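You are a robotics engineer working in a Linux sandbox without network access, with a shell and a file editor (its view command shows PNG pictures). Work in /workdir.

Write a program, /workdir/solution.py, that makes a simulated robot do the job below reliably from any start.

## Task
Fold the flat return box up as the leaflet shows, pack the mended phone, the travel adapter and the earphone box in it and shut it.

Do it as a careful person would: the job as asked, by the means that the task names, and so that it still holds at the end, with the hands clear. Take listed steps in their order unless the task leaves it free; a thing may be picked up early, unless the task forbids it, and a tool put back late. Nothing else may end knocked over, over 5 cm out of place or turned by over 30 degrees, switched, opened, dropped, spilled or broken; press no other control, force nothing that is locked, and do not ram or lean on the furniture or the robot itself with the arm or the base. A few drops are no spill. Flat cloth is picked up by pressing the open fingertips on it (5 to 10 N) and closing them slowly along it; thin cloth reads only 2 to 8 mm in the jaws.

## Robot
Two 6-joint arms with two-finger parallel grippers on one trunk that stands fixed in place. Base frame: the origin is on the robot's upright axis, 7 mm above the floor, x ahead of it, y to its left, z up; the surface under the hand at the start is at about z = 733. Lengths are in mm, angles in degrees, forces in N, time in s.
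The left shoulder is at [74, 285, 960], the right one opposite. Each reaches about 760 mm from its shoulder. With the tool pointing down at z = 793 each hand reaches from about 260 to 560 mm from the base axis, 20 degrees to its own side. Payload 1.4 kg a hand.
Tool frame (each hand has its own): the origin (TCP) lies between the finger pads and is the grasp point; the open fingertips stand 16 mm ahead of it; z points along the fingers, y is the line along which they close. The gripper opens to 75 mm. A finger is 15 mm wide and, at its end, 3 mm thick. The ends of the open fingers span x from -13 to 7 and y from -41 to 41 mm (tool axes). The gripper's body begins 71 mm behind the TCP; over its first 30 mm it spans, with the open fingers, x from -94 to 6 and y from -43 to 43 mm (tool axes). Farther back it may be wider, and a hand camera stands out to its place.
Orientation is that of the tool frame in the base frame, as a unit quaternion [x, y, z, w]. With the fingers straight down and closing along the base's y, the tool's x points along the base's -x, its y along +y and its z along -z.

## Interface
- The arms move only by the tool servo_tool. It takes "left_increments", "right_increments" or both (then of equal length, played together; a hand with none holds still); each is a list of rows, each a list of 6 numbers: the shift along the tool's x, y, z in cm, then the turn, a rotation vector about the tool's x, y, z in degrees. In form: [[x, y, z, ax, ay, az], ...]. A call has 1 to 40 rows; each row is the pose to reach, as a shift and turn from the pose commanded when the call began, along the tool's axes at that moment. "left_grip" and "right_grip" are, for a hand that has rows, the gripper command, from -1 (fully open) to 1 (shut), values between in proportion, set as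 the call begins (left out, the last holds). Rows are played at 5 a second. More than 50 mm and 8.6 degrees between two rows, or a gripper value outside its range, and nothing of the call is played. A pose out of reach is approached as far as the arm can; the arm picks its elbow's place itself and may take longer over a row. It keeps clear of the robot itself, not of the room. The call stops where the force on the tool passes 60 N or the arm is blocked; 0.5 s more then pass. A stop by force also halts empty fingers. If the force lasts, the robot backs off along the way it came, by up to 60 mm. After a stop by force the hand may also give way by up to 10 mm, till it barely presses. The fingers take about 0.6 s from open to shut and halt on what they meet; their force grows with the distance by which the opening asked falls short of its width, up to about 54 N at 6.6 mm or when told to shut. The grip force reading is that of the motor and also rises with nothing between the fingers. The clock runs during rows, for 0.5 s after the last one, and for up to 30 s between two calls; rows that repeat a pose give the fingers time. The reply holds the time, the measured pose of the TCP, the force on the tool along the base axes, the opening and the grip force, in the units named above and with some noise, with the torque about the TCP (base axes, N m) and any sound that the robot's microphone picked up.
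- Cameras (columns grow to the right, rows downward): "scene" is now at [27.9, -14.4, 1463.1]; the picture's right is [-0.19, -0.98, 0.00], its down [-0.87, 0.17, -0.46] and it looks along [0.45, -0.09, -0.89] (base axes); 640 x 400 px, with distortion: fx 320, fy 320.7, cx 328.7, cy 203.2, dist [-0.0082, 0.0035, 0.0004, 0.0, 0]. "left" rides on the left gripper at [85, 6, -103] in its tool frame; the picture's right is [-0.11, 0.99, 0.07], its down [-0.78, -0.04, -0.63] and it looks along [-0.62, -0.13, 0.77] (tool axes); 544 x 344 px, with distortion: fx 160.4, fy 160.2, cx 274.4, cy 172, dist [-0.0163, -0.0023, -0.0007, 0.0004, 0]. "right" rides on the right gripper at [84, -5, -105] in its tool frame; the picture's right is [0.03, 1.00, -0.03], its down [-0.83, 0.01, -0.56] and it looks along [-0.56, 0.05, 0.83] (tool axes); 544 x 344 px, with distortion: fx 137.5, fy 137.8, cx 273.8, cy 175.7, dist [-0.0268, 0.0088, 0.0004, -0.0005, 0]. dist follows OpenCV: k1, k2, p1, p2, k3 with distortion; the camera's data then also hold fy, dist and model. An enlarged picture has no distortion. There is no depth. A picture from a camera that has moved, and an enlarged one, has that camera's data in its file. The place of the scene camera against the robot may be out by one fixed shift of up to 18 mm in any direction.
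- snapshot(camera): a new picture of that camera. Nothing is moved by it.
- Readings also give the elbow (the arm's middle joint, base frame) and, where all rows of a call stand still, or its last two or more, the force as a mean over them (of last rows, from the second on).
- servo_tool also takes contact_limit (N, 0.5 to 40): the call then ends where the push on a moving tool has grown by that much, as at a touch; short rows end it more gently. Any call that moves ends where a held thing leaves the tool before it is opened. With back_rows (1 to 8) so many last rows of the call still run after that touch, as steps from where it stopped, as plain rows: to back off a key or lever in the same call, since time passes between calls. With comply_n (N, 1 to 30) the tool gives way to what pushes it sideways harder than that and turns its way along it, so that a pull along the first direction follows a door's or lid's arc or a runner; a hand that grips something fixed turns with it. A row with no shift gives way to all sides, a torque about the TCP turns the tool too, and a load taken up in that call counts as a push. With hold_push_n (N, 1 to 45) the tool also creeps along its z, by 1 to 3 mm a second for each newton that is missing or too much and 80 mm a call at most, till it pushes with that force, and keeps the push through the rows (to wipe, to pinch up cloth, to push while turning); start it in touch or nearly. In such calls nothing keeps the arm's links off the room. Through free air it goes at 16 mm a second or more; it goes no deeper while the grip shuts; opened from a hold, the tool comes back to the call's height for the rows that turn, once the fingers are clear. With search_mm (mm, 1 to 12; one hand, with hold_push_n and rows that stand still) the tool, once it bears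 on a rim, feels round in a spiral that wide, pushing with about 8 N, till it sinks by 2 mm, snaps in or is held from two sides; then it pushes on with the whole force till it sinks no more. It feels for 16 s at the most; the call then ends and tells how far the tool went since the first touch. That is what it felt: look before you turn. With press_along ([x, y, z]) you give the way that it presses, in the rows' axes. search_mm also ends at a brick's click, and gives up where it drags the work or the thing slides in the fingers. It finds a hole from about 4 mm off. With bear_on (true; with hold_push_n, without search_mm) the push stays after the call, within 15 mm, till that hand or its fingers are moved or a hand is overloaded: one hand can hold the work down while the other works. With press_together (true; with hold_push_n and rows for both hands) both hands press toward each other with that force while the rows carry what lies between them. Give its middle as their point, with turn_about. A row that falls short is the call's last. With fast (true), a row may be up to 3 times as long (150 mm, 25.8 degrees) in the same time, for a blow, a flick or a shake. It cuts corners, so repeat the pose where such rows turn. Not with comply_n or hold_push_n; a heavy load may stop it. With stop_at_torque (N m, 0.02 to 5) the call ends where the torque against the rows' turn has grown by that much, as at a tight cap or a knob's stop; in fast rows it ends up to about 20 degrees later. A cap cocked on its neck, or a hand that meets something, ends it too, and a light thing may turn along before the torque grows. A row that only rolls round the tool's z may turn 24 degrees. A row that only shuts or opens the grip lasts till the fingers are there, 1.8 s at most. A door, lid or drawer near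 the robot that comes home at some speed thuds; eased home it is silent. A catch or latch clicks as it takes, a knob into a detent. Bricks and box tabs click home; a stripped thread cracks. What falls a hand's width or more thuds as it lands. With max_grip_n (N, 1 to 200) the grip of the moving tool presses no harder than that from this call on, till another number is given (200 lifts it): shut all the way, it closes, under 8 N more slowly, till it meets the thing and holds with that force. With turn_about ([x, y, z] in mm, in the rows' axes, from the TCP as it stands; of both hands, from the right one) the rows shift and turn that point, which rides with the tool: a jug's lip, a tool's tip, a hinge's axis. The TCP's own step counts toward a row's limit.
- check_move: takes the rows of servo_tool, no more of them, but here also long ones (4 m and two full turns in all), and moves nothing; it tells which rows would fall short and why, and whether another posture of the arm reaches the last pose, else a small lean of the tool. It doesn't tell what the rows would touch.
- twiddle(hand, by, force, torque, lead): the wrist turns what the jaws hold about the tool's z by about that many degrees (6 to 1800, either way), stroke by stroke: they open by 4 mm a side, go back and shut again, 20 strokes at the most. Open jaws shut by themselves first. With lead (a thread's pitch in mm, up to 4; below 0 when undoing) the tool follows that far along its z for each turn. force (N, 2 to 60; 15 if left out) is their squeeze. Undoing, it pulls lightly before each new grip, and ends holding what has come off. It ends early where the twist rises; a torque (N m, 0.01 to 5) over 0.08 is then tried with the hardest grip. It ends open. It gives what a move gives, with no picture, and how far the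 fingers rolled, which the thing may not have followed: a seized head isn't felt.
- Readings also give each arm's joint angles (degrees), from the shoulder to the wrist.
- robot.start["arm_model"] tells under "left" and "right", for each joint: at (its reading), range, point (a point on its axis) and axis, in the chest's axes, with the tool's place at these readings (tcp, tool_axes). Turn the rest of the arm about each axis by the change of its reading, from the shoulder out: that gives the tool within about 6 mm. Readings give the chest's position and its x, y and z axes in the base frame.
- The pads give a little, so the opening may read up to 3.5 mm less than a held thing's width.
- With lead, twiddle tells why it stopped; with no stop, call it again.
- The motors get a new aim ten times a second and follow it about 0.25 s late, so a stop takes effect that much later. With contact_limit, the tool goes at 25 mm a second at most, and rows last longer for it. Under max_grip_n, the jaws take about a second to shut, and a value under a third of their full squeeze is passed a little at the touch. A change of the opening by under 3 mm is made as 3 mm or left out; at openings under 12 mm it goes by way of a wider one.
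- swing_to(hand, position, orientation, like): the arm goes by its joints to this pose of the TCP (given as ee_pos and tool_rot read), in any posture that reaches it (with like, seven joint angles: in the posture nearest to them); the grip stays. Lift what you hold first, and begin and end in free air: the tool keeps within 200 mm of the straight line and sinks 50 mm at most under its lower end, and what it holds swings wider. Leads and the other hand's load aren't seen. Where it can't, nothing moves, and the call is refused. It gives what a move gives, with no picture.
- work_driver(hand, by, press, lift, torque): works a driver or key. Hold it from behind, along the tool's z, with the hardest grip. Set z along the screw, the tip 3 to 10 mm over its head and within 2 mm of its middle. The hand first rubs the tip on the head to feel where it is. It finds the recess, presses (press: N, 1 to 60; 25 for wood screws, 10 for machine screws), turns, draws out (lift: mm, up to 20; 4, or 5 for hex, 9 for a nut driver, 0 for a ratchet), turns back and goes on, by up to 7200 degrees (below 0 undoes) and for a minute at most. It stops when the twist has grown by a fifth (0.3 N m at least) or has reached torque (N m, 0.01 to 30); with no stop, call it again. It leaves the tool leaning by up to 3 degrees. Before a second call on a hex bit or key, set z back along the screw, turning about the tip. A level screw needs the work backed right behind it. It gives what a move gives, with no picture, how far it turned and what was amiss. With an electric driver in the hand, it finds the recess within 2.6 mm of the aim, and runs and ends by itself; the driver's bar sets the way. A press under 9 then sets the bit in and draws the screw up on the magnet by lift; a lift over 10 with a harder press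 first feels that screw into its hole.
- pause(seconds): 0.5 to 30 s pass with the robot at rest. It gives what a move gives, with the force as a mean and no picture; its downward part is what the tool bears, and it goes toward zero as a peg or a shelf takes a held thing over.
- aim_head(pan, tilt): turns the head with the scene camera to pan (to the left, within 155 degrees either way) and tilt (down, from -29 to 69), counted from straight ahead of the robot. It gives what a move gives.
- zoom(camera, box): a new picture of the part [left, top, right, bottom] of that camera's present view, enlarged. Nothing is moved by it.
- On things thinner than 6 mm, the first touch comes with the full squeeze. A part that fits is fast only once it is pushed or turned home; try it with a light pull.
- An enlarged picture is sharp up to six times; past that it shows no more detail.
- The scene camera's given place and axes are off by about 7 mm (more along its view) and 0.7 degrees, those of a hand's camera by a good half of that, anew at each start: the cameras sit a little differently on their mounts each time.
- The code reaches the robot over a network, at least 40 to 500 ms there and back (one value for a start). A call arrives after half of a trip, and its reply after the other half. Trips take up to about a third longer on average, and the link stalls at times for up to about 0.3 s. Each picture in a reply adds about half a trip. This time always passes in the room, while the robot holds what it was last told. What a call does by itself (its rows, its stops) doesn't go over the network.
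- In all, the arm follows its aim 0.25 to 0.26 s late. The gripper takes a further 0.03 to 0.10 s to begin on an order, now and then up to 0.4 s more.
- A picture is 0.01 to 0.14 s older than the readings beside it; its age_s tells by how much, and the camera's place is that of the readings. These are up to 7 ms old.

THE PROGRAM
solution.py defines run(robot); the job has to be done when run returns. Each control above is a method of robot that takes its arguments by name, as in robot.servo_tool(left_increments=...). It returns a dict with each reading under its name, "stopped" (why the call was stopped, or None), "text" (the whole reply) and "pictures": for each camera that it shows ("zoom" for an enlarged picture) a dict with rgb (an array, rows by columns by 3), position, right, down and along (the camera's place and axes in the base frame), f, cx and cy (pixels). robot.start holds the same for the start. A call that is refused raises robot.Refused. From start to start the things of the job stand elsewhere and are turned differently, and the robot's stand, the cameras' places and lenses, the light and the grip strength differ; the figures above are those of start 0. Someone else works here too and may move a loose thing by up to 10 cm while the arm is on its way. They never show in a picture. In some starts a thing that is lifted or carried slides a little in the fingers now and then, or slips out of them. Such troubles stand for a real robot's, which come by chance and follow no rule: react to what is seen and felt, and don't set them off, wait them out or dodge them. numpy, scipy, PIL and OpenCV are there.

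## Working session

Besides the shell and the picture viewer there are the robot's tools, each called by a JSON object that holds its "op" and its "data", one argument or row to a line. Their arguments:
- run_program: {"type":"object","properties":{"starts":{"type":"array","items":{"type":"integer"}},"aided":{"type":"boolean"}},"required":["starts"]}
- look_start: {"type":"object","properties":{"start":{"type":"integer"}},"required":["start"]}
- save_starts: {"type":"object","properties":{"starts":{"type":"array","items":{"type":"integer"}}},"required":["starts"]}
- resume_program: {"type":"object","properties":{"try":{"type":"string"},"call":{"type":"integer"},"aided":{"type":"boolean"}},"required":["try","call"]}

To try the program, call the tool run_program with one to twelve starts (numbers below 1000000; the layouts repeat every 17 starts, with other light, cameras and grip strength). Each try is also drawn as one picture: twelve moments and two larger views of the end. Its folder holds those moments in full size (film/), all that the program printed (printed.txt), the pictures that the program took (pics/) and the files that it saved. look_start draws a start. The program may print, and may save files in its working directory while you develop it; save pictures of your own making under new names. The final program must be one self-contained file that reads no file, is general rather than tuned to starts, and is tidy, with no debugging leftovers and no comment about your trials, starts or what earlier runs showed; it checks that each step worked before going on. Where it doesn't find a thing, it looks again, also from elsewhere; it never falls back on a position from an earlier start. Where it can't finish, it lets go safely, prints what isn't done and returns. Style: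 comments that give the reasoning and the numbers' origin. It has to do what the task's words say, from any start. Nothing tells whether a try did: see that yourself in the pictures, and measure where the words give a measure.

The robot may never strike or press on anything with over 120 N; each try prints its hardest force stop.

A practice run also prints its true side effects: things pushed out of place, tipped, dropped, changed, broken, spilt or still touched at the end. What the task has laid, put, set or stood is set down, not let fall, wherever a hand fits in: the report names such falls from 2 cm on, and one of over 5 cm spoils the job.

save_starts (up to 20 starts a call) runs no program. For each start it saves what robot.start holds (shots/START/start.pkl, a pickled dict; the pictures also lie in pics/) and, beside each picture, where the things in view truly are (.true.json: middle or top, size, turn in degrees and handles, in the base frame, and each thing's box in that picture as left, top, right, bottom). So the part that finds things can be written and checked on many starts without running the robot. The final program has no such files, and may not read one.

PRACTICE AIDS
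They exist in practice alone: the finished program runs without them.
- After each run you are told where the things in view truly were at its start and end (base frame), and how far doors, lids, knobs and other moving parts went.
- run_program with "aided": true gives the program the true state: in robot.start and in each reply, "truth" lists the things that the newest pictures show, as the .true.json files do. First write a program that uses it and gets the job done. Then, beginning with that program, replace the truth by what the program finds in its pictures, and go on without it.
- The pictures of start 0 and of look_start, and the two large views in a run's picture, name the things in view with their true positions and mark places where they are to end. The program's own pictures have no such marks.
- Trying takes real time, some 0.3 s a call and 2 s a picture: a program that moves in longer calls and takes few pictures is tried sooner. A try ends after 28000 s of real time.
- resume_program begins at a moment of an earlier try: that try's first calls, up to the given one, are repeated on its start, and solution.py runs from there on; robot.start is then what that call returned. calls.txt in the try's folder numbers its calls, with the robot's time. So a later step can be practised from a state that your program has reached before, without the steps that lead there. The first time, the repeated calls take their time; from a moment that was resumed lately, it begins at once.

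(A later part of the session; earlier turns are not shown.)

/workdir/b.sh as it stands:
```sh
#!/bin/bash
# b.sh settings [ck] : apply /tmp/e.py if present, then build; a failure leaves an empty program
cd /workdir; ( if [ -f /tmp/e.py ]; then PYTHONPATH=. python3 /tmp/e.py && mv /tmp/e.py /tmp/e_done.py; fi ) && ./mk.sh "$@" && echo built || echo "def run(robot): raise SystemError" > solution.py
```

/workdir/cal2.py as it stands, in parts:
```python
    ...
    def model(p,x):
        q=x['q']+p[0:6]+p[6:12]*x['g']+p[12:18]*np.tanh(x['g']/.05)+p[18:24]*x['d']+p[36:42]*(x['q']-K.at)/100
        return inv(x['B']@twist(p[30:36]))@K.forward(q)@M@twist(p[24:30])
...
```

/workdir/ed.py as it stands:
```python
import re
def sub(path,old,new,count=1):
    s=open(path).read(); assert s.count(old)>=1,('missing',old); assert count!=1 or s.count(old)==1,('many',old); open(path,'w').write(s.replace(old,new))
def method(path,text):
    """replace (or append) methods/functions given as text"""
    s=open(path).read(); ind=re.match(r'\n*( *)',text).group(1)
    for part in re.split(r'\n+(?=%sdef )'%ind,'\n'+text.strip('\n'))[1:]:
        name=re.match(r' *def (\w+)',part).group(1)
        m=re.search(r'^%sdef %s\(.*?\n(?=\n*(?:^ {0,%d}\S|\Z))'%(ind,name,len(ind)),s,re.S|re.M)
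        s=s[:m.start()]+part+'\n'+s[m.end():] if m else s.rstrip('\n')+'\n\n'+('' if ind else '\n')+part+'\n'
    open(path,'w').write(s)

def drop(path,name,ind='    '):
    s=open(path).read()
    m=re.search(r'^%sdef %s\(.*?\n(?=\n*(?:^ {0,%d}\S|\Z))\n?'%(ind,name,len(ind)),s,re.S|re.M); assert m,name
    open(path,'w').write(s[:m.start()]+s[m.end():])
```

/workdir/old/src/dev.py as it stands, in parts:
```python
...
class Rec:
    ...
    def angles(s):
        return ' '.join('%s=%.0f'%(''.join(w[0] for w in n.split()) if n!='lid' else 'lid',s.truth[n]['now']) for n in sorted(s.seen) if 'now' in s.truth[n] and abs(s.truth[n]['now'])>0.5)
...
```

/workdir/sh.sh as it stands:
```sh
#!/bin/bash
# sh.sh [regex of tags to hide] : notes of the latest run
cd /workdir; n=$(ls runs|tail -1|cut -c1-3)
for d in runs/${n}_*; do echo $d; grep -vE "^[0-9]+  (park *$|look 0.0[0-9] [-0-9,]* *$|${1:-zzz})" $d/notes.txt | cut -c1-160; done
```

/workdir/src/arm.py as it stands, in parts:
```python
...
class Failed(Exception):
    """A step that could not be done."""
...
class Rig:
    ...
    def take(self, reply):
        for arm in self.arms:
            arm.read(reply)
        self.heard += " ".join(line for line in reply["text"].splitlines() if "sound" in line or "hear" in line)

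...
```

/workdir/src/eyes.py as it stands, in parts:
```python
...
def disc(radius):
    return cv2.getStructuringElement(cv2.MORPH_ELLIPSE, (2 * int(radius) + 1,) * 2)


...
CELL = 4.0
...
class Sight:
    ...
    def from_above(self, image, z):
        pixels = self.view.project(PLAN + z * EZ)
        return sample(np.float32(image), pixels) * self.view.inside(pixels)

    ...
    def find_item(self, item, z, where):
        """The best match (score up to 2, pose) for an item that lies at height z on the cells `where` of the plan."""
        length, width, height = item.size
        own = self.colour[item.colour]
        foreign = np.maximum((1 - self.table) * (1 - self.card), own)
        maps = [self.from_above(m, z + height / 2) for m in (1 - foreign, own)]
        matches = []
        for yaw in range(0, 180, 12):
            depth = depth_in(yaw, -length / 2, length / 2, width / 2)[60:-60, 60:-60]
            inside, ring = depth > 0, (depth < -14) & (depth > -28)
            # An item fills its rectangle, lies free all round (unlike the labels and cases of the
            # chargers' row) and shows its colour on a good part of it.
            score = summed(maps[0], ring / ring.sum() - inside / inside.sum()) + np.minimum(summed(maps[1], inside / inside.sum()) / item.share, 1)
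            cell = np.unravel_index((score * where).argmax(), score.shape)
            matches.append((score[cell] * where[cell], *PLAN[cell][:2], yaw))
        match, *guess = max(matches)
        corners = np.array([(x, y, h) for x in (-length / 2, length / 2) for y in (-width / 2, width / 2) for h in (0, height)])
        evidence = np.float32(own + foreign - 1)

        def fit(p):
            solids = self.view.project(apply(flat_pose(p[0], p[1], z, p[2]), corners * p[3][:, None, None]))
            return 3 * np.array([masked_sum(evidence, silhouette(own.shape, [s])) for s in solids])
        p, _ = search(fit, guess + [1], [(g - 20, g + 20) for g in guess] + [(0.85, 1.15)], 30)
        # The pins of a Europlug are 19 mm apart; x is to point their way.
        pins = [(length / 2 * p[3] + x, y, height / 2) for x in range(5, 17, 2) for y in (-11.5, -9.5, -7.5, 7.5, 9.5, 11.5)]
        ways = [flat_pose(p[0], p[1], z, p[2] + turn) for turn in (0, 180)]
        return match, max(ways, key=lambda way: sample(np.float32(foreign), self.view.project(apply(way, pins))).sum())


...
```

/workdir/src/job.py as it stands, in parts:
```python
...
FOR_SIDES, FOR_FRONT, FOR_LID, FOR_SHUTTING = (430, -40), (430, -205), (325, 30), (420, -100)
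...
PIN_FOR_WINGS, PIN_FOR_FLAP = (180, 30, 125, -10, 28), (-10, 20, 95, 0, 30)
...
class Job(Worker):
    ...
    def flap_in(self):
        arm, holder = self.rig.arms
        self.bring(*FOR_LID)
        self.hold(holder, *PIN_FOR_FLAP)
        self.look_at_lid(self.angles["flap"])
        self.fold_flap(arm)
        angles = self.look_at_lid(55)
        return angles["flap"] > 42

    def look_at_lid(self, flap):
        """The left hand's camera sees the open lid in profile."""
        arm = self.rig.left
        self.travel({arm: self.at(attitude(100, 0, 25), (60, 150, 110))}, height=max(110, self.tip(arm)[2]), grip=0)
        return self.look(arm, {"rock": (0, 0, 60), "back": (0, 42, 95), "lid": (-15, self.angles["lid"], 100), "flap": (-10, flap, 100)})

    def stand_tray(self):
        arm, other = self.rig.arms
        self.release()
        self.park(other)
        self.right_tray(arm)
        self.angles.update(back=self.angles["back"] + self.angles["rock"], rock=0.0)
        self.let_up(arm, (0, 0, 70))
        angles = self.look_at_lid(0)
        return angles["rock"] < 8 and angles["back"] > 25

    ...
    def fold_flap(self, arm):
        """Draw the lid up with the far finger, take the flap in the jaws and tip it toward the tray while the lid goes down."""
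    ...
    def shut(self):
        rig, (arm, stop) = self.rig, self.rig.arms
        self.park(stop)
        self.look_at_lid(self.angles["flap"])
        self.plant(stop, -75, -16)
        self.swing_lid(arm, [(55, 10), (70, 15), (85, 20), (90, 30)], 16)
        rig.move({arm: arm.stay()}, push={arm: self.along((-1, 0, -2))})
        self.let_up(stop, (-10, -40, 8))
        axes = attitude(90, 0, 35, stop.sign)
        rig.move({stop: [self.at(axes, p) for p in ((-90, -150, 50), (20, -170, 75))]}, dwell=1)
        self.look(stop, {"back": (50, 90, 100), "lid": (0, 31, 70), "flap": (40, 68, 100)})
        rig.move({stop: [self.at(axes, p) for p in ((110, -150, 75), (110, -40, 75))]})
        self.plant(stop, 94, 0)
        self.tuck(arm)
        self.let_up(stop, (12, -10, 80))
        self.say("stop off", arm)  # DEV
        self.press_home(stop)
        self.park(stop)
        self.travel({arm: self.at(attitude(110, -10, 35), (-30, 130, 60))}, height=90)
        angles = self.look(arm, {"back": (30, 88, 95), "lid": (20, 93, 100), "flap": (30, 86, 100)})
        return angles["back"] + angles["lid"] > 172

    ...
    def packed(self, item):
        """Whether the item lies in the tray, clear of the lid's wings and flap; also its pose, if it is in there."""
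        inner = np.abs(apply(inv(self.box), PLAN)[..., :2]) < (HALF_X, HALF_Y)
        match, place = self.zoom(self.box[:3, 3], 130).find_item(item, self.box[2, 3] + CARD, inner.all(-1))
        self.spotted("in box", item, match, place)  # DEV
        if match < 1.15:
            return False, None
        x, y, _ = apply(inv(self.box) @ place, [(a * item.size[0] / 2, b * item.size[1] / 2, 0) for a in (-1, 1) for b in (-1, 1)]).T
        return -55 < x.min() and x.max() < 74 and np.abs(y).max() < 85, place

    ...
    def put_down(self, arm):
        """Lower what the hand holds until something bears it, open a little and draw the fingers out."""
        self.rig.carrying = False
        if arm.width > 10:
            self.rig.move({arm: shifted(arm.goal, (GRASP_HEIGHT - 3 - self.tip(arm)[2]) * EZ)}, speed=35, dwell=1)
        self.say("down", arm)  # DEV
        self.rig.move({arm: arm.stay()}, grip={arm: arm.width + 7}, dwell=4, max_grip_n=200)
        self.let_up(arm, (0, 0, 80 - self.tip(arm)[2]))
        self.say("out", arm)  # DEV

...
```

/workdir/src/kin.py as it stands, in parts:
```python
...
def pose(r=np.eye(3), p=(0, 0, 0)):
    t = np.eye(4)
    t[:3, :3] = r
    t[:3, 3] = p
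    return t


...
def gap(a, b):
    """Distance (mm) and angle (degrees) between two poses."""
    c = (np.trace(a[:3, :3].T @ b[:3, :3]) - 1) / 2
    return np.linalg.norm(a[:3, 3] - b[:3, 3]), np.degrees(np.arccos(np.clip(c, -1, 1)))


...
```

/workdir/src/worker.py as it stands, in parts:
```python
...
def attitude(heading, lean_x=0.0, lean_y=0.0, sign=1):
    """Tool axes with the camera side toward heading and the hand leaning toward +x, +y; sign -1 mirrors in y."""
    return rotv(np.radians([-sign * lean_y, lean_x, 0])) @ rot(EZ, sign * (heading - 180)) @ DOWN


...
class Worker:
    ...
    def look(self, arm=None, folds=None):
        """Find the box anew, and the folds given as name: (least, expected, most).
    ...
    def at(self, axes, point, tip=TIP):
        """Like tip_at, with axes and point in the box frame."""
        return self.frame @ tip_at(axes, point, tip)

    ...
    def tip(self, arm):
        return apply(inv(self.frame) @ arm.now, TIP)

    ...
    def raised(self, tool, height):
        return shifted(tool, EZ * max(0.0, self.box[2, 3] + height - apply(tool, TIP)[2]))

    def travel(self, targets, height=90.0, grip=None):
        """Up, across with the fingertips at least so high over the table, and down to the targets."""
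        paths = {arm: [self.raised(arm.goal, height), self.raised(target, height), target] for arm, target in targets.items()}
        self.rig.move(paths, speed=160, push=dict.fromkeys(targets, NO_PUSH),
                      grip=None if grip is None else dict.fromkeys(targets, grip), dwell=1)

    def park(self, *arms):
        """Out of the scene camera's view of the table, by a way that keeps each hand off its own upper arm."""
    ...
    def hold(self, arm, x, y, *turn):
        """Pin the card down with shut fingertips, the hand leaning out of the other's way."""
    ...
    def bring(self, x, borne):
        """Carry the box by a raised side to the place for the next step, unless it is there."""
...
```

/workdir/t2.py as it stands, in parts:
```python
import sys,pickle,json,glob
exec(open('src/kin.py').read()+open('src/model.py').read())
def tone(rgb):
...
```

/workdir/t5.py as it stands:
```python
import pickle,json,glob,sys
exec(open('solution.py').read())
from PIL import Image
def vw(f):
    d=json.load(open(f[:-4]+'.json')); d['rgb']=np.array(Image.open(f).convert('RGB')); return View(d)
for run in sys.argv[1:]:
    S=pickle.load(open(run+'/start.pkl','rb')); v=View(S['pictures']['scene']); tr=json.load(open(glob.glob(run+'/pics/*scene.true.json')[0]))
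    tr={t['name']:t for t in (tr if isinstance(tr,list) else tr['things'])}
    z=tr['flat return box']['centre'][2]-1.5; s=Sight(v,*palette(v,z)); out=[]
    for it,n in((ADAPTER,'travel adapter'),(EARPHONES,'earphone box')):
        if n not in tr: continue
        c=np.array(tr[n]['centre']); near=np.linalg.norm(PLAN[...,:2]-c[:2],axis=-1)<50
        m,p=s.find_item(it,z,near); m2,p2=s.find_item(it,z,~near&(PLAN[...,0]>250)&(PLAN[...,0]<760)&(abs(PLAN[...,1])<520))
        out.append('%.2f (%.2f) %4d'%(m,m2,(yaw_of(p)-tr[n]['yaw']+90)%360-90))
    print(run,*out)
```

{"op": "resume_program", "data": {
  "try": "075_start21",
  "call": 325,
  "aided": true
}}

```text
start 21: the program ran to its end; ended at 989 s after 131 calls; force stops 0; side effects: none; picture: runs/076_start21/film.png
truly, at the start (base frame, mm): flat return box middle [418.0, -38.0, 739.0], turned -88.0 degrees; mended phone middle [517.0, 209.0, 746.0], turned -16.0 degrees; flat return box inside top [419.0, -38.0, 741.0], turned -88.0 degrees; travel adapter middle [469.0, -274.0, 749.0], turned 77.0 degrees; earphone box middle [380.0, -263.0, 748.0], turned -22.0 degrees; flat return box left front ear middle [316.0, 74.0, 739.0], turned to -0.0 degrees (shut 90.0, open 0.0); flat return box inner wall middle [266.0, -43.0, 739.0], turned to -0.0 degrees (shut 90.0, open 0.0); flat return box wall top middle [294.0, -42.0, 739.0], turned to -0.0 degrees (shut 90.0, open 0.0); flat return box front wall middle [322.0, -41.0, 739.0], turned to -0.0 degrees (shut 90.0, open 0.0); flat return box left side middle [414.0, 78.0, 739.0], turned to 0.0 degrees (shut 90.0, open 0.0); flat return box right front ear middle [324.0, -157.0, 739.0], turned to -0.0 degrees (shut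 90.0, open 0.0); flat return box right side middle [422.0, -154.0, 739.0], turned to 0.0 degrees (shut 90.0, open 0.0); flat return box left back ear middle [509.0, 81.0, 739.0], turned to 0.0 degrees (shut 90.0, open 0.0); blue charging lead middle [332.0, 285.0, 740.0]; narrow blue plug middle [436.0, 229.0, 742.0], turned -77.0 degrees; flat return box back wall middle [514.0, -35.0, 739.0], turned to -0.0 degrees (shut 90.0, open 0.0)
truly, at the end (base frame, mm): flat return box middle [453.0, 0.0, 739.0], turned -88.0 degrees; mended phone middle [487.0, 13.0, 749.0], turned -89.0 degrees; flat return box inside top [454.0, 0.0, 741.0], turned -88.0 degrees; travel adapter middle [452.0, -372.0, 749.0], turned 77.0 degrees; earphone box middle [436.0, -43.0, 751.0], turned 91.0 degrees; blue charging lead middle [332.0, 285.0, 740.0]; green charging lead middle [353.0, 463.0, 740.0]; narrow green plug middle [426.0, 401.0, 742.0], turned -122.0 degrees; wide blue plug middle [431.0, 330.0, 742.0], turned -89.0 degrees; wide green plug middle [474.0, 462.0, 742.0], turned -86.0 degrees; narrow blue plug middle [436.0, 229.0, 742.0], turned -77.0 degrees; flat return box right side middle [455.0, -91.0, 764.0], turned to 89.5 degrees (shut 90.0, open 0.0); flat return box left side middle [450.0, 92.0, 764.0], turned to 90.0 degrees (shut 90.0, open 0.0); charger switch middle [601.0, 519.0, 801.0], slid to 0.0 (shut 0.0, open 14.0); flat return box wall top middle [384.0, -2.0, 788.0], turned to 90.1 degrees (shut 90.0, open 0.0); flat return box front wall middle [381.0, -2.0, 764.0], turned to 89.4 degrees (shut 90.0, open 0.0)
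truly, parts that move: flat return box left front ear turns from 90 (shut) to 0 (open) degrees: -0 at the start, -0 to 89.6 on the way, 89.6 at the end; flat return box inner wall turns from 90 (shut) to 0 (open) degrees: -0 at the start, -0 to 89.1 on the way, 89.1 at the end; flat return box wall top turns from 90 (shut) to 0 (open) degrees: -0 at the start, -0 to 90.3 on the way, 90.1 at the end; flat return box front wall turns from 90 (shut) to 0 (open) degrees: -0 at the start, -0 to 89.4 on the way, 89.4 at the end; flat return box left side turns from 90 (shut) to 0 (open) degrees: 0 at the start, 0 to 90.1 on the way, 90 at the end; flat return box right front ear turns from 90 (shut) to 0 (open) degrees: -0 at the start, -0 to 89.6 on the way, 89.6 at the end; flat return box right side turns from 90 (shut) to 0 (open) degrees: 0 at the start, 0 to 89.5 on the way, 89.5 at the end; flat return box left back ear turns from 90 (shut) to 0 (open) degrees: 0 at the start, 0 to 88.6 on the way, 86 at the end
```

```bash
cd /workdir; ./sh.sh "open|bear|carry|low|grip|pinch|brought"
```

```text
runs/076_start21
325  # 13 pack 322,-3,-2
335  look 0.08 1,0,0 ls 91/90 rs 89/90
339  scene phone 1.90 1,1,0
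341  hand phone 1.86 -1,1,0
343  at item l 88,207,7 F 0,0,0 w64 
353  down l 35,5,10 F 0,0,2 w44 phone@37,11,12 y-90 t0 
355  out l 32,5,79 F 0,-1,-1 w51 phone@35,12,12 y-90 t0 
358  in box phone 1.93 1,1,-1
358  # 14 pack 419,-6,-1
362  scene ta 1.98 10,3,0
364  hand ta 1.14 -9,0,1
364 AT pack:1509 pick:1487
366 AGAIN pack the travel adapter is no longer where it was seen
367  park ta@28,-371,12 y78 t0 
369  in box ta 1.29 -13,351,-81
369  # 15 pack 420,-7,-2
373  scene eb 1.84 0,-1,0
375  hand eb 1.80 2,2,0
380  at item r -44,-267,9 F 1,0,0 w62 
386  down r -19,-39,15 F -1,-1,4 w41 eb@-17,-41,14 y89 t0 
388  out r -18,-39,79 F 1,-1,-1 w48 eb@-19,-42,14 y89 t0 
391  in box eb 1.68 0,1,0
391  # 16 shut 420,-7,-2
394 LOOK! 0.10 2,1,0 rock 0/0 back 40/43 lid 5/0 flap 10/58
397  stop r -79,-4,4 F -1,-1,15 
399  hook l 231,3,147 F 5,-2,1 flap=66 phone@35,12,12 y-90 t0 
400  swing l 155,4,169 F -3,0,0 
401  swing l 94,8,196 F 4,-1,1 back=77 lid=5 flap=59 eb@-19,-42,14 y89 t0 
402  swing l 24,8,194 F 2,-1,1 back=90 lid=8 flap=67 
403  swing l -22,12,171 F 2,-1,-1 back=40 lid=-0 
408 LOOK! 0.01 1,1,0 back 50/40 lid 0/-0 flap 52/67
412  stop r 95,-1,5 F 0,-2,16 back=-0 flap=58 
415  tuck l -38,2,146 F 0,0,-2 
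417  tuck l -59,6,122 F 0,0,1 
420  tuck l -60,7,96 F 0,1,0 
423  tuck l -52,6,92 F 0,0,0 
426  tuck l -49,5,82 F 0,0,1 
429  tuck l -54,9,62 F 0,-1,0 
432  tuck l -56,6,50 F 0,1,2 
434  stop off l -53,10,48 F 0,-1,3 back=3 
435  on lid r -15,-37,35 F 1,0,0 
436  tuck off r -14,-37,35 F 0,0,1 BOX -3,1,0 eb@-19,-43,14 y89 t0 
437  down r -19,-39,26 F 1,-1,10 BOX -3,1,0 
438  down r -20,-41,24 F 1,-1,17 BOX -3,1,0 
439  down r -23,-43,22 F 1,0,22 BOX -3,1,0 
440  press r -23,-44,22 F 2,1,22 BOX -3,0,0 phone@35,12,12 y-90 t0 
441  free r -23,-45,108 F 0,0,-1 BOX -3,0,0 
442  park BOX -3,0,0 
445 LOOK! 0.08 0,1,0 back 30/4 lid 20/-0 flap 35/58
445 AGAIN shut it did not hold
448  look 0.01 1,1,0 rock 0/0 back 0/4 lid 5/-0 flap 61/58
451  stop r -79,-4,4 F -2,-1,14 phone@36,11,12 y-90 t0 eb@-19,-42,14 y89 t0 
451 AT shut:1354 swing_lid:1332 travel:974 move:746
454 AGAIN shut the left arm cannot reach a pose
454 GAVE UP 16 shutting the lid
455  park back=6 BOX 22,0,3 phone@34,12,12 y-91 t0 eb@-18,-42,14 y89 t0 
456  end BOX 22,0,3 
```

```bash
cd /workdir; cat > /tmp/e.py <<'EOF'
from ed import *
J='src/job.py'; W='src/worker.py'; E='src/eyes.py'; M='src/model.py'; T='src/table.py'
sub(E,"""        matches = []
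        for yaw in range(0, 180, 12):""","""        if item.colour != "blue":          # the phone's white keys lie within its blue frame
            maps[1] *= 1 - cv2.morphologyEx(np.uint8(self.from_above(cv2.dilate(self.colour["blue"], disc(1)), z + height / 2) > 0.7),
                                            cv2.MORPH_CLOSE, disc(int(26 / CELL)))
        matches = []
        for yaw in range(0, 180, 12):""")
method(J,'''    def look_at_lid(self, flap):
        """The left hand's camera sees the open lid in profile. flap is (least, expected, most)."""
        arm, lid = self.rig.left, self.angles["lid"]
        self.travel({arm: self.at(attitude(90, -14, 25), (150, 170, 130))}, height=max(130, self.tip(arm)[2]), grip=0)
        return self.look(arm, {"rock": (0, 0, 60), "back": (0, 43, 95), "lid": (-15, lid if lid > 12 else 0, 100), "flap": flap})

    def flap_in(self):
        arm, holder = self.rig.arms
        self.bring(*FOR_LID)
        self.hold(holder, *PIN_FOR_FLAP)
        if self.attempt:
            self.look_at_lid((0, 30, 75))
        self.fold_flap(arm)
        return self.look_at_lid((0, 57, 75))["flap"] > 42
''')
sub(J,"self.look_at_lid(0)","self.look_at_lid((-1, 0, 1))")
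sub(J,"""self.look_at_lid(self.angles["flap"])""","""self.look_at_lid((52, 57, 62 + 10 * self.attempt))""")
sub(J,"""        self.look(stop, {"back": (50, 90, 100), "lid": (0, 31, 70), "flap": (40, 68, 100)})
""","""        angles = self.look(stop, {"back": (30, 90, 100), "lid": (0, 31, 70), "flap": (40, 68, 100)})
        if angles["back"] + angles["lid"] < 100:
            raise Failed("the lid has slipped from the finger")
""")
sub(J,"""        if match < 1.15:
            return False, None""","""        if match < 1.3:
            return False, None""")
EOF
./b.sh "TRIES=3" runs/076_start21/ck_14_358.txt;  python3 t5.py shots/{0,3,6,10,12,13,15,16} | cut -c7- | paste - - -
```

```text
built
0 1.55 (1.37)  -67 1.87 (0.75)  180	3 2.00 (1.34)    6 1.81 (0.93)    0	6 2.00 (1.38)  182 1.76 (1.05)    0
10 1.97 (1.68)  179 1.82 (0.82)    1	12 0.48 (1.35)    5 1.60 (0.76)    0	13 1.85 (1.68)    1 1.73 (0.88)    0
15 1.96 (1.76)  187 1.85 (0.88)  180	16 1.98 (1.62)   -1 1.69 (0.91)  195	
```

{"op": "resume_program", "data": {
  "try": "076_start21",
  "call": 358,
  "aided": true
}}

```text
start 21: the program ran to its end; ended at 888 s after 56 calls; force stops 0; side effects: none; picture: runs/077_start21/film.png
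truly, at the start (base frame, mm): flat return box middle [418.0, -38.0, 739.0], turned -88.0 degrees; mended phone middle [517.0, 209.0, 746.0], turned -16.0 degrees; flat return box inside top [419.0, -38.0, 741.0], turned -88.0 degrees; travel adapter middle [469.0, -274.0, 749.0], turned 77.0 degrees; earphone box middle [380.0, -263.0, 748.0], turned -22.0 degrees; flat return box left front ear middle [316.0, 74.0, 739.0], turned to -0.0 degrees (shut 90.0, open 0.0); flat return box inner wall middle [266.0, -43.0, 739.0], turned to -0.0 degrees (shut 90.0, open 0.0); flat return box wall top middle [294.0, -42.0, 739.0], turned to -0.0 degrees (shut 90.0, open 0.0); flat return box front wall middle [322.0, -41.0, 739.0], turned to -0.0 degrees (shut 90.0, open 0.0); flat return box left side middle [414.0, 78.0, 739.0], turned to 0.0 degrees (shut 90.0, open 0.0); flat return box right front ear middle [324.0, -157.0, 739.0], turned to -0.0 degrees (shut 90.0, open 0.0); flat return box right side middle [422.0, -154.0, 739.0], turned to 0.0 degrees (shut 90.0, open 0.0); flat return box left back ear middle [509.0, 81.0, 739.0], turned to 0.0 degrees (shut 90.0, open 0.0); blue charging lead middle [332.0, 285.0, 740.0]; narrow blue plug middle [436.0, 229.0, 742.0], turned -77.0 degrees; flat return box back wall middle [514.0, -35.0, 739.0], turned to -0.0 degrees (shut 90.0, open 0.0)
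truly, at the end (base frame, mm): flat return box middle [430.0, -1.0, 739.0], turned -91.0 degrees; mended phone middle [465.0, 10.0, 749.0], turned -91.0 degrees; flat return box inside top [432.0, -1.0, 741.0], turned -91.0 degrees; travel adapter middle [452.0, -377.0, 749.0], turned 76.0 degrees; earphone box middle [380.0, -263.0, 748.0], turned -22.0 degrees; blue charging lead middle [332.0, 285.0, 740.0]; green charging lead middle [353.0, 463.0, 740.0]; narrow green plug middle [426.0, 401.0, 742.0], turned -122.0 degrees; wide blue plug middle [431.0, 330.0, 742.0], turned -89.0 degrees; wide green plug middle [474.0, 462.0, 742.0], turned -86.0 degrees; narrow blue plug middle [436.0, 229.0, 742.0], turned -77.0 degrees; flat return box right side middle [428.0, -92.0, 764.0], turned to 89.5 degrees (shut 90.0, open 0.0); flat return box left side middle [432.0, 91.0, 764.0], turned to 90.0 degrees (shut 90.0, open 0.0); charger switch middle [601.0, 519.0, 801.0], slid to 0.0 (shut 0.0, open 14.0); flat return box wall top middle [362.0, 1.0, 788.0], turned to 90.2 degrees (shut 90.0, open 0.0); flat return box front wall middle [358.0, 1.0, 764.0], turned to 89.4 degrees (shut 90.0, open 0.0)
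truly, parts that move: flat return box left front ear turns from 90 (shut) to 0 (open) degrees: -0 at the start, -0 to -0 on the way, -0 at the end; flat return box inner wall turns from 90 (shut) to 0 (open) degrees: -0 at the start, -0 to 88.9 on the way, 88.9 at the end; flat return box wall top turns from 90 (shut) to 0 (open) degrees: -0 at the start, -0 to 90.2 on the way, 90.2 at the end; flat return box front wall turns from 90 (shut) to 0 (open) degrees: -0 at the start, -0 to 89.4 on the way, 89.4 at the end; flat return box left side turns from 90 (shut) to 0 (open) degrees: 0 at the start, 0 to 90 on the way, 90 at the end; flat return box right front ear turns from 90 (shut) to 0 (open) degrees: -0 at the start, -0 to 89.6 on the way, 89.6 at the end; flat return box right side turns from 90 (shut) to 0 (open) degrees: 0 at the start, 0 to 89.5 on the way, 89.5 at the end; flat return box left back ear turns from 90 (shut) to 0 (open) degrees: 0 at the start, 0 to 86.6 on the way, 86.5 at the end
```

```bash
cd /workdir; ./sh.sh "open|bear|carry|low|grip|pinch|brought" | sed -E 's/(phone|eb|ta)@[^ ]+ y[^ ]+ t0 //g'
```

```text
runs/077_start21
358  # 14 pack 419,-6,-1
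362  scene ta 1.98 10,2,-1
364  hand ta 1.19 -9,0,0
366  hand ta 1.99 15,-2,0
368  at item r 24,-388,7 F 0,1,1 w54 
371  down r 22,-389,7 F 0,0,2 w37 ta@24,-372,12 y78 t1 
373  out r 20,-389,77 F 0,1,-1 w45 
373 AT pack:1524 travel:977 move:749
375 AGAIN pack the right arm cannot reach a pose
378  in box ta 0.89 -11,412,-81
381  scene ta 1.98 11,3,1
383  hand ta 1.99 12,-2,0
385  at item r 21,-387,8 F 0,0,1 w54 
387 STOP stopped in row 4 (right hand): the held thing left the tool; the commanded pose is now the measured one []
388  down r 22,-390,26 F -2,2,12 
391  out r 22,-390,78 F 0,0,-1 w6 
391 AT pack:1524 travel:977 move:759 play:728
395 AGAIN pack a move was cut short: stopped in row 4 (right hand): the held thing left the tool; the commanded pose is now the measured one
398  in box ta 0.89 -18,418,-81
401  scene ta 1.99 11,3,1
403  hand ta 1.99 12,-2,-1
405  at item r 28,-391,7 F 0,-1,1 w54 
408  down r 25,-391,6 F 0,1,2 w37 
410  out r 25,-391,77 F -1,0,0 w45 
410 AT pack:1524 travel:977 move:749
412 AGAIN pack the right arm cannot reach a pose
412 GAVE UP 14 packing the travel adapter
414  end 
```

```bash
cd /workdir; cat > /tmp/e.py <<'EOF'
from ed import *
J='src/job.py'; W='src/worker.py'; A='src/arm.py'
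sub(W,"""        paths = {arm: [self.raised(arm.goal, height), self.raised(target, height), target] for arm, target in targets.items()}
""","""        paths = {arm: [self.raised(arm.goal, height), self.raised(target, height), target] for arm, target in targets.items()}
        for arm, path in paths.items():
            if gap(*path[:2])[1] > 130:          # the short way round might lead past the wrist's stop
                path.insert(1, pose(attitude(160, -5, 10, arm.sign), (path[0][:3, 3] + path[1][:3, 3]) / 2))
""")
sub(J,"""        self.rig.carrying = False
        if arm.width > 10:""","""        self.rig.carrying = False
        self.rig.take(self.robot.pause(seconds=0.5))
        if arm.width > 10:""")
EOF
./b.sh "TRIES=3" runs/076_start21/ck_14_358.txt; sed -i "s/'%.2f (%.2f) %4d'%(m,m2,/'%.2f (%.2f %s) %4d'%(m,m2,I(p2[:2,3]),/" t5.py;  python3 t5.py shots/{10,13,15,16} | cut -c7-
```

```text
built
10 1.97 (1.68 776,-313)  179 1.82 (0.82 416,-354)    1
13 1.85 (1.68 774,-246)    1 1.73 (0.88 487,-327)    0
15 1.96 (1.76 775,-268)  187 1.85 (0.88 248,-359)  180
16 1.98 (1.62 367,-336)   -1 1.69 (0.91 552,-335)  195
```

{"op": "resume_program", "data": {
  "try": "076_start21",
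  "call": 358,
  "aided": true
}}

```text
start 21: the program ran to its end; ended at 1093 s after 148 calls; force stops 0; side effects: none; picture: runs/078_start21/film.png
truly, at the start (base frame, mm): flat return box middle [418.0, -38.0, 739.0], turned -88.0 degrees; mended phone middle [517.0, 209.0, 746.0], turned -16.0 degrees; flat return box inside top [419.0, -38.0, 741.0], turned -88.0 degrees; travel adapter middle [469.0, -274.0, 749.0], turned 77.0 degrees; earphone box middle [380.0, -263.0, 748.0], turned -22.0 degrees; flat return box left front ear middle [316.0, 74.0, 739.0], turned to -0.0 degrees (shut 90.0, open 0.0); flat return box inner wall middle [266.0, -43.0, 739.0], turned to -0.0 degrees (shut 90.0, open 0.0); flat return box wall top middle [294.0, -42.0, 739.0], turned to -0.0 degrees (shut 90.0, open 0.0); flat return box front wall middle [322.0, -41.0, 739.0], turned to -0.0 degrees (shut 90.0, open 0.0); flat return box left side middle [414.0, 78.0, 739.0], turned to 0.0 degrees (shut 90.0, open 0.0); flat return box right front ear middle [324.0, -157.0, 739.0], turned to -0.0 degrees (shut 90.0, open 0.0); flat return box right side middle [422.0, -154.0, 739.0], turned to 0.0 degrees (shut 90.0, open 0.0); flat return box left back ear middle [509.0, 81.0, 739.0], turned to 0.0 degrees (shut 90.0, open 0.0); blue charging lead middle [332.0, 285.0, 740.0]; narrow blue plug middle [436.0, 229.0, 742.0], turned -77.0 degrees; flat return box back wall middle [514.0, -35.0, 739.0], turned to -0.0 degrees (shut 90.0, open 0.0)
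truly, at the end (base frame, mm): flat return box middle [380.0, 5.0, 739.0], turned -103.0 degrees; mended phone middle [418.0, 9.0, 749.0], turned -103.0 degrees; flat return box inside top [381.0, 4.0, 741.0], turned -103.0 degrees; travel adapter middle [373.0, 44.0, 752.0], turned -103.0 degrees; earphone box middle [354.0, -32.0, 751.0], turned 75.0 degrees; blue charging lead middle [332.0, 285.0, 740.0]; green charging lead middle [353.0, 463.0, 740.0]; narrow green plug middle [426.0, 401.0, 742.0], turned -122.0 degrees; wide blue plug middle [431.0, 330.0, 742.0], turned -89.0 degrees; wide green plug middle [474.0, 462.0, 742.0], turned -86.0 degrees; narrow blue plug middle [436.0, 229.0, 742.0], turned -77.0 degrees; flat return box right side middle [359.0, -85.0, 764.0], turned to 89.5 degrees (shut 90.0, open 0.0); flat return box right lid wing middle [484.0, -108.0, 842.0], turned to 92.7 degrees (shut 90.0, open 0.0); flat return box left side middle [400.0, 94.0, 764.0], turned to 90.0 degrees (shut 90.0, open 0.0); flat return box right back ear middle [433.0, -74.0, 764.0], turned to 87.0 degrees (shut 90.0, open 0.0); flat return box wall top middle [313.0, 20.0, 788.0], turned to 90.2 degrees (shut 90.0, open 0.0)
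truly, parts that move: flat return box left front ear turns from 90 (shut) to 0 (open) degrees: -0 at the start, -0 to 89.6 on the way, 89.6 at the end; flat return box inner wall turns from 90 (shut) to 0 (open) degrees: -0 at the start, -0 to 89 on the way, 89 at the end; flat return box wall top turns from 90 (shut) to 0 (open) degrees: -0 at the start, -0 to 90.4 on the way, 90.2 at the end; flat return box front wall turns from 90 (shut) to 0 (open) degrees: -0 at the start, -0 to 89.4 on the way, 89.4 at the end; flat return box left side turns from 90 (shut) to 0 (open) degrees: 0 at the start, 0 to 90 on the way, 90 at the end; flat return box right front ear turns from 90 (shut) to 0 (open) degrees: -0 at the start, -0 to 89.6 on the way, 89.6 at the end; flat return box right side turns from 90 (shut) to 0 (open) degrees: 0 at the start, 0 to 89.5 on the way, 89.5 at the end; flat return box left back ear turns from 90 (shut) to 0 (open) degrees: 0 at the start, 0 to 90.5 on the way, 86.4 at the end
```

```bash
cd /workdir; ./sh.sh "open|bear|carry|low|grip|pinch|brought" | sed -E 's/(phone|eb|ta)@[^ ]+ y[^ ]+ t0 //g'
```

```text
runs/078_start21
358  # 14 pack 419,-6,-1
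362  scene ta 1.98 10,3,-1
364  hand ta 1.13 -9,0,0
364 AT pack:1517 pick:1495
366 AGAIN pack the travel adapter is no longer where it was seen
367  park 
369  in box ta 0.89 -18,410,-82
372  scene ta 1.98 12,3,0
374  hand ta 1.99 12,-2,-1
376  at item r 25,-387,7 F 0,0,2 w54 
388  down r -20,51,13 F -2,-1,3 w37 ta@-20,36,18 y-90 t7 
390  out r -20,52,75 F 0,1,0 w45 
393  in box ta 1.74 -9,10,0
393  # 15 pack 420,-7,-2
397  scene eb 1.84 0,-1,0
399  hand eb 1.81 2,2,0
401  at item r -44,-266,9 F 0,0,0 w62 
409  down r -18,-37,15 F -1,0,6 w41 
411  out r -16,-38,80 F 1,-1,0 w48 
414  in box eb 1.64 0,1,0
414  # 16 shut 420,-7,-2
417  look 0.09 2,1,0 rock 0/0 back 42/43 lid 2/0 flap 52/58
420  stop r -80,-5,4 F -1,0,11 
422  hook l 199,6,153 F 4,-1,1 flap=74 
423  swing l 141,4,182 F 1,0,1 flap=71 
424  swing l 74,7,187 F 3,-1,1 back=86 lid=6 flap=61 
425  swing l 14,7,184 F 1,-1,1 back=90 lid=12 flap=74 
426  swing l -27,8,162 F 1,-1,-1 back=51 lid=6 
431 LOOK! 0.01 1,0,0 back 40/40 lid 6/6 flap 58/74
431 AT shut:1367
433 AGAIN shut the lid has slipped from the finger
434  park back=40 
437  look 0.09 1,1,0 rock 0/0 back 41/40 lid 4/6 flap 52/58
440  stop r -79,-4,4 F -2,-2,13 flap=58 
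442  hook l 197,6,151 F 4,0,1 flap=75 
443  swing l 140,4,180 F 2,0,1 back=60 lid=10 flap=67 
444  swing l 70,8,183 F 3,-2,1 back=84 lid=12 flap=58 rbe=89 
445  swing l 11,6,183 F 2,-1,1 back=90 lid=18 flap=64 
446  swing l -23,8,165 F 1,0,2 lid=28 flap=72 
451  look 0.02 1,1,0 back 93/90 lid 26/29 flap 77/73
455  stop r 98,-2,3 F 1,0,14 lbe=90 
457  tuck l -41,6,145 F 0,1,1 lid=37 flap=79 
460  tuck l -59,8,116 F -1,1,0 lid=29 flap=58 
463  tuck l -59,7,98 F -1,0,1 
466  tuck l -52,5,91 F 1,0,0 
469  tuck l -48,5,83 F 0,1,1 
472  tuck l -50,6,65 F 0,0,1 
475  tuck l -56,7,49 F 0,1,1 
477  stop off l -52,11,47 F 1,-1,4 back=74 lid=23 BOX -3,-1,-1 
478  on lid r 4,-30,44 F 2,0,3 back=90 BOX -63,9,-14 
479  tuck off r 3,-30,43 F 1,0,2 BOX -63,9,-14 
480  down r -18,-42,16 F 2,-1,4 BOX -80,13,-17 
481  down r -29,-51,3 F 3,1,14 BOX -90,15,-19 
482  down r -30,-53,2 F 3,1,16 BOX -90,15,-19 
483  press r -30,-53,2 F 3,0,17 BOX -90,15,-19 
484  free r -30,-55,89 F 0,0,-1 back=77 flap=46 BOX -90,15,-19 
485  park back=44 lid=17 lbe=87 BOX -91,13,-21 
488 LOOK! 0.51 76,1,13 back 59/44 lid 21/17 flap 100/46
489 LOOK! 0.01 -3,0,1 back 43/44 lid 20/17 flap 40/46
489 AGAIN shut it did not hold
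489  park BOX 3,0,-1 
492  look 0.01 0,1,1 rock 0/0 back 46/44 lid 13/17 flap 52/46
495 STOP None ["row 3 (row 3: the arm would meet the robot's body; short by 18.0 mm and 4.0 degrees)"]
495 AT shut:1359 plant:1352 move:759 play:728
496 STOP None ["row 1 (row 1: the arm would meet the robot's body; short by 9.0 mm and 1.0 degrees)"]
499 STOP None ["row 1 (row 1: the arm would meet the robot's body; short by 10.0 mm and 1.0 degrees)"]
504 AGAIN shut a move was cut short: out of reach
504 GAVE UP 16 shutting the lid
505  park rbe=87 BOX 38,4,8 
506  end BOX 38,4,8 
```

```bash
cd /workdir && ls && wc -l src/*.py && cat mk.sh b.sh sh.sh
```

```text
__pycache__
an1.py
b.sh
cal1.py
cal2.py
cal3.py
cal4.py
cal5.py
dry.py
ed.py
exp
geo.py
lay.py
lg.py
lk.py
mk.sh
mont.py
off.py
old
ortho.py
pics
reach.py
runs
scan.py
sh.sh
shots
solution.py
src
start0
stops.py
t.py
t1.py
t2.py
t3.py
t4.py
t5.py
tr.py
  284 src/arm.py
   77 src/dev.py
  273 src/eyes.py
  585 src/job.py
  130 src/kin.py
   86 src/model.py
   35 src/table.py
  260 src/worker.py
 1730 total
#!/bin/bash
# mk.sh "python settings" [checkpoint]
cd /workdir
(cd src; cat kin.py model.py eyes.py table.py arm.py worker.py job.py dev.py; cd ..; echo "$1"; [ -n "$2" ] && cat $2) > /workdir/solution.py
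python3 -m py_compile /workdir/solution.py
#!/bin/bash
# b.sh settings [ck] : apply /tmp/e.py if present, then build; a failure leaves an empty program
cd /workdir; ( if [ -f /tmp/e.py ]; then PYTHONPATH=. python3 /tmp/e.py && mv /tmp/e.py /tmp/e_done.py; fi ) && ./mk.sh "$@" && echo built || echo "def run(robot): raise SystemError" > solution.py
#!/bin/bash
# sh.sh [regex of tags to hide] : notes of the latest run
cd /workdir; n=$(ls runs|tail -1|cut -c1-3)
for d in runs/${n}_*; do echo $d; grep -vE "^[0-9]+  (park *$|look 0.0[0-9] [-0-9,]* *$|${1:-zzz})" $d/notes.txt | cut -c1-160; done
```

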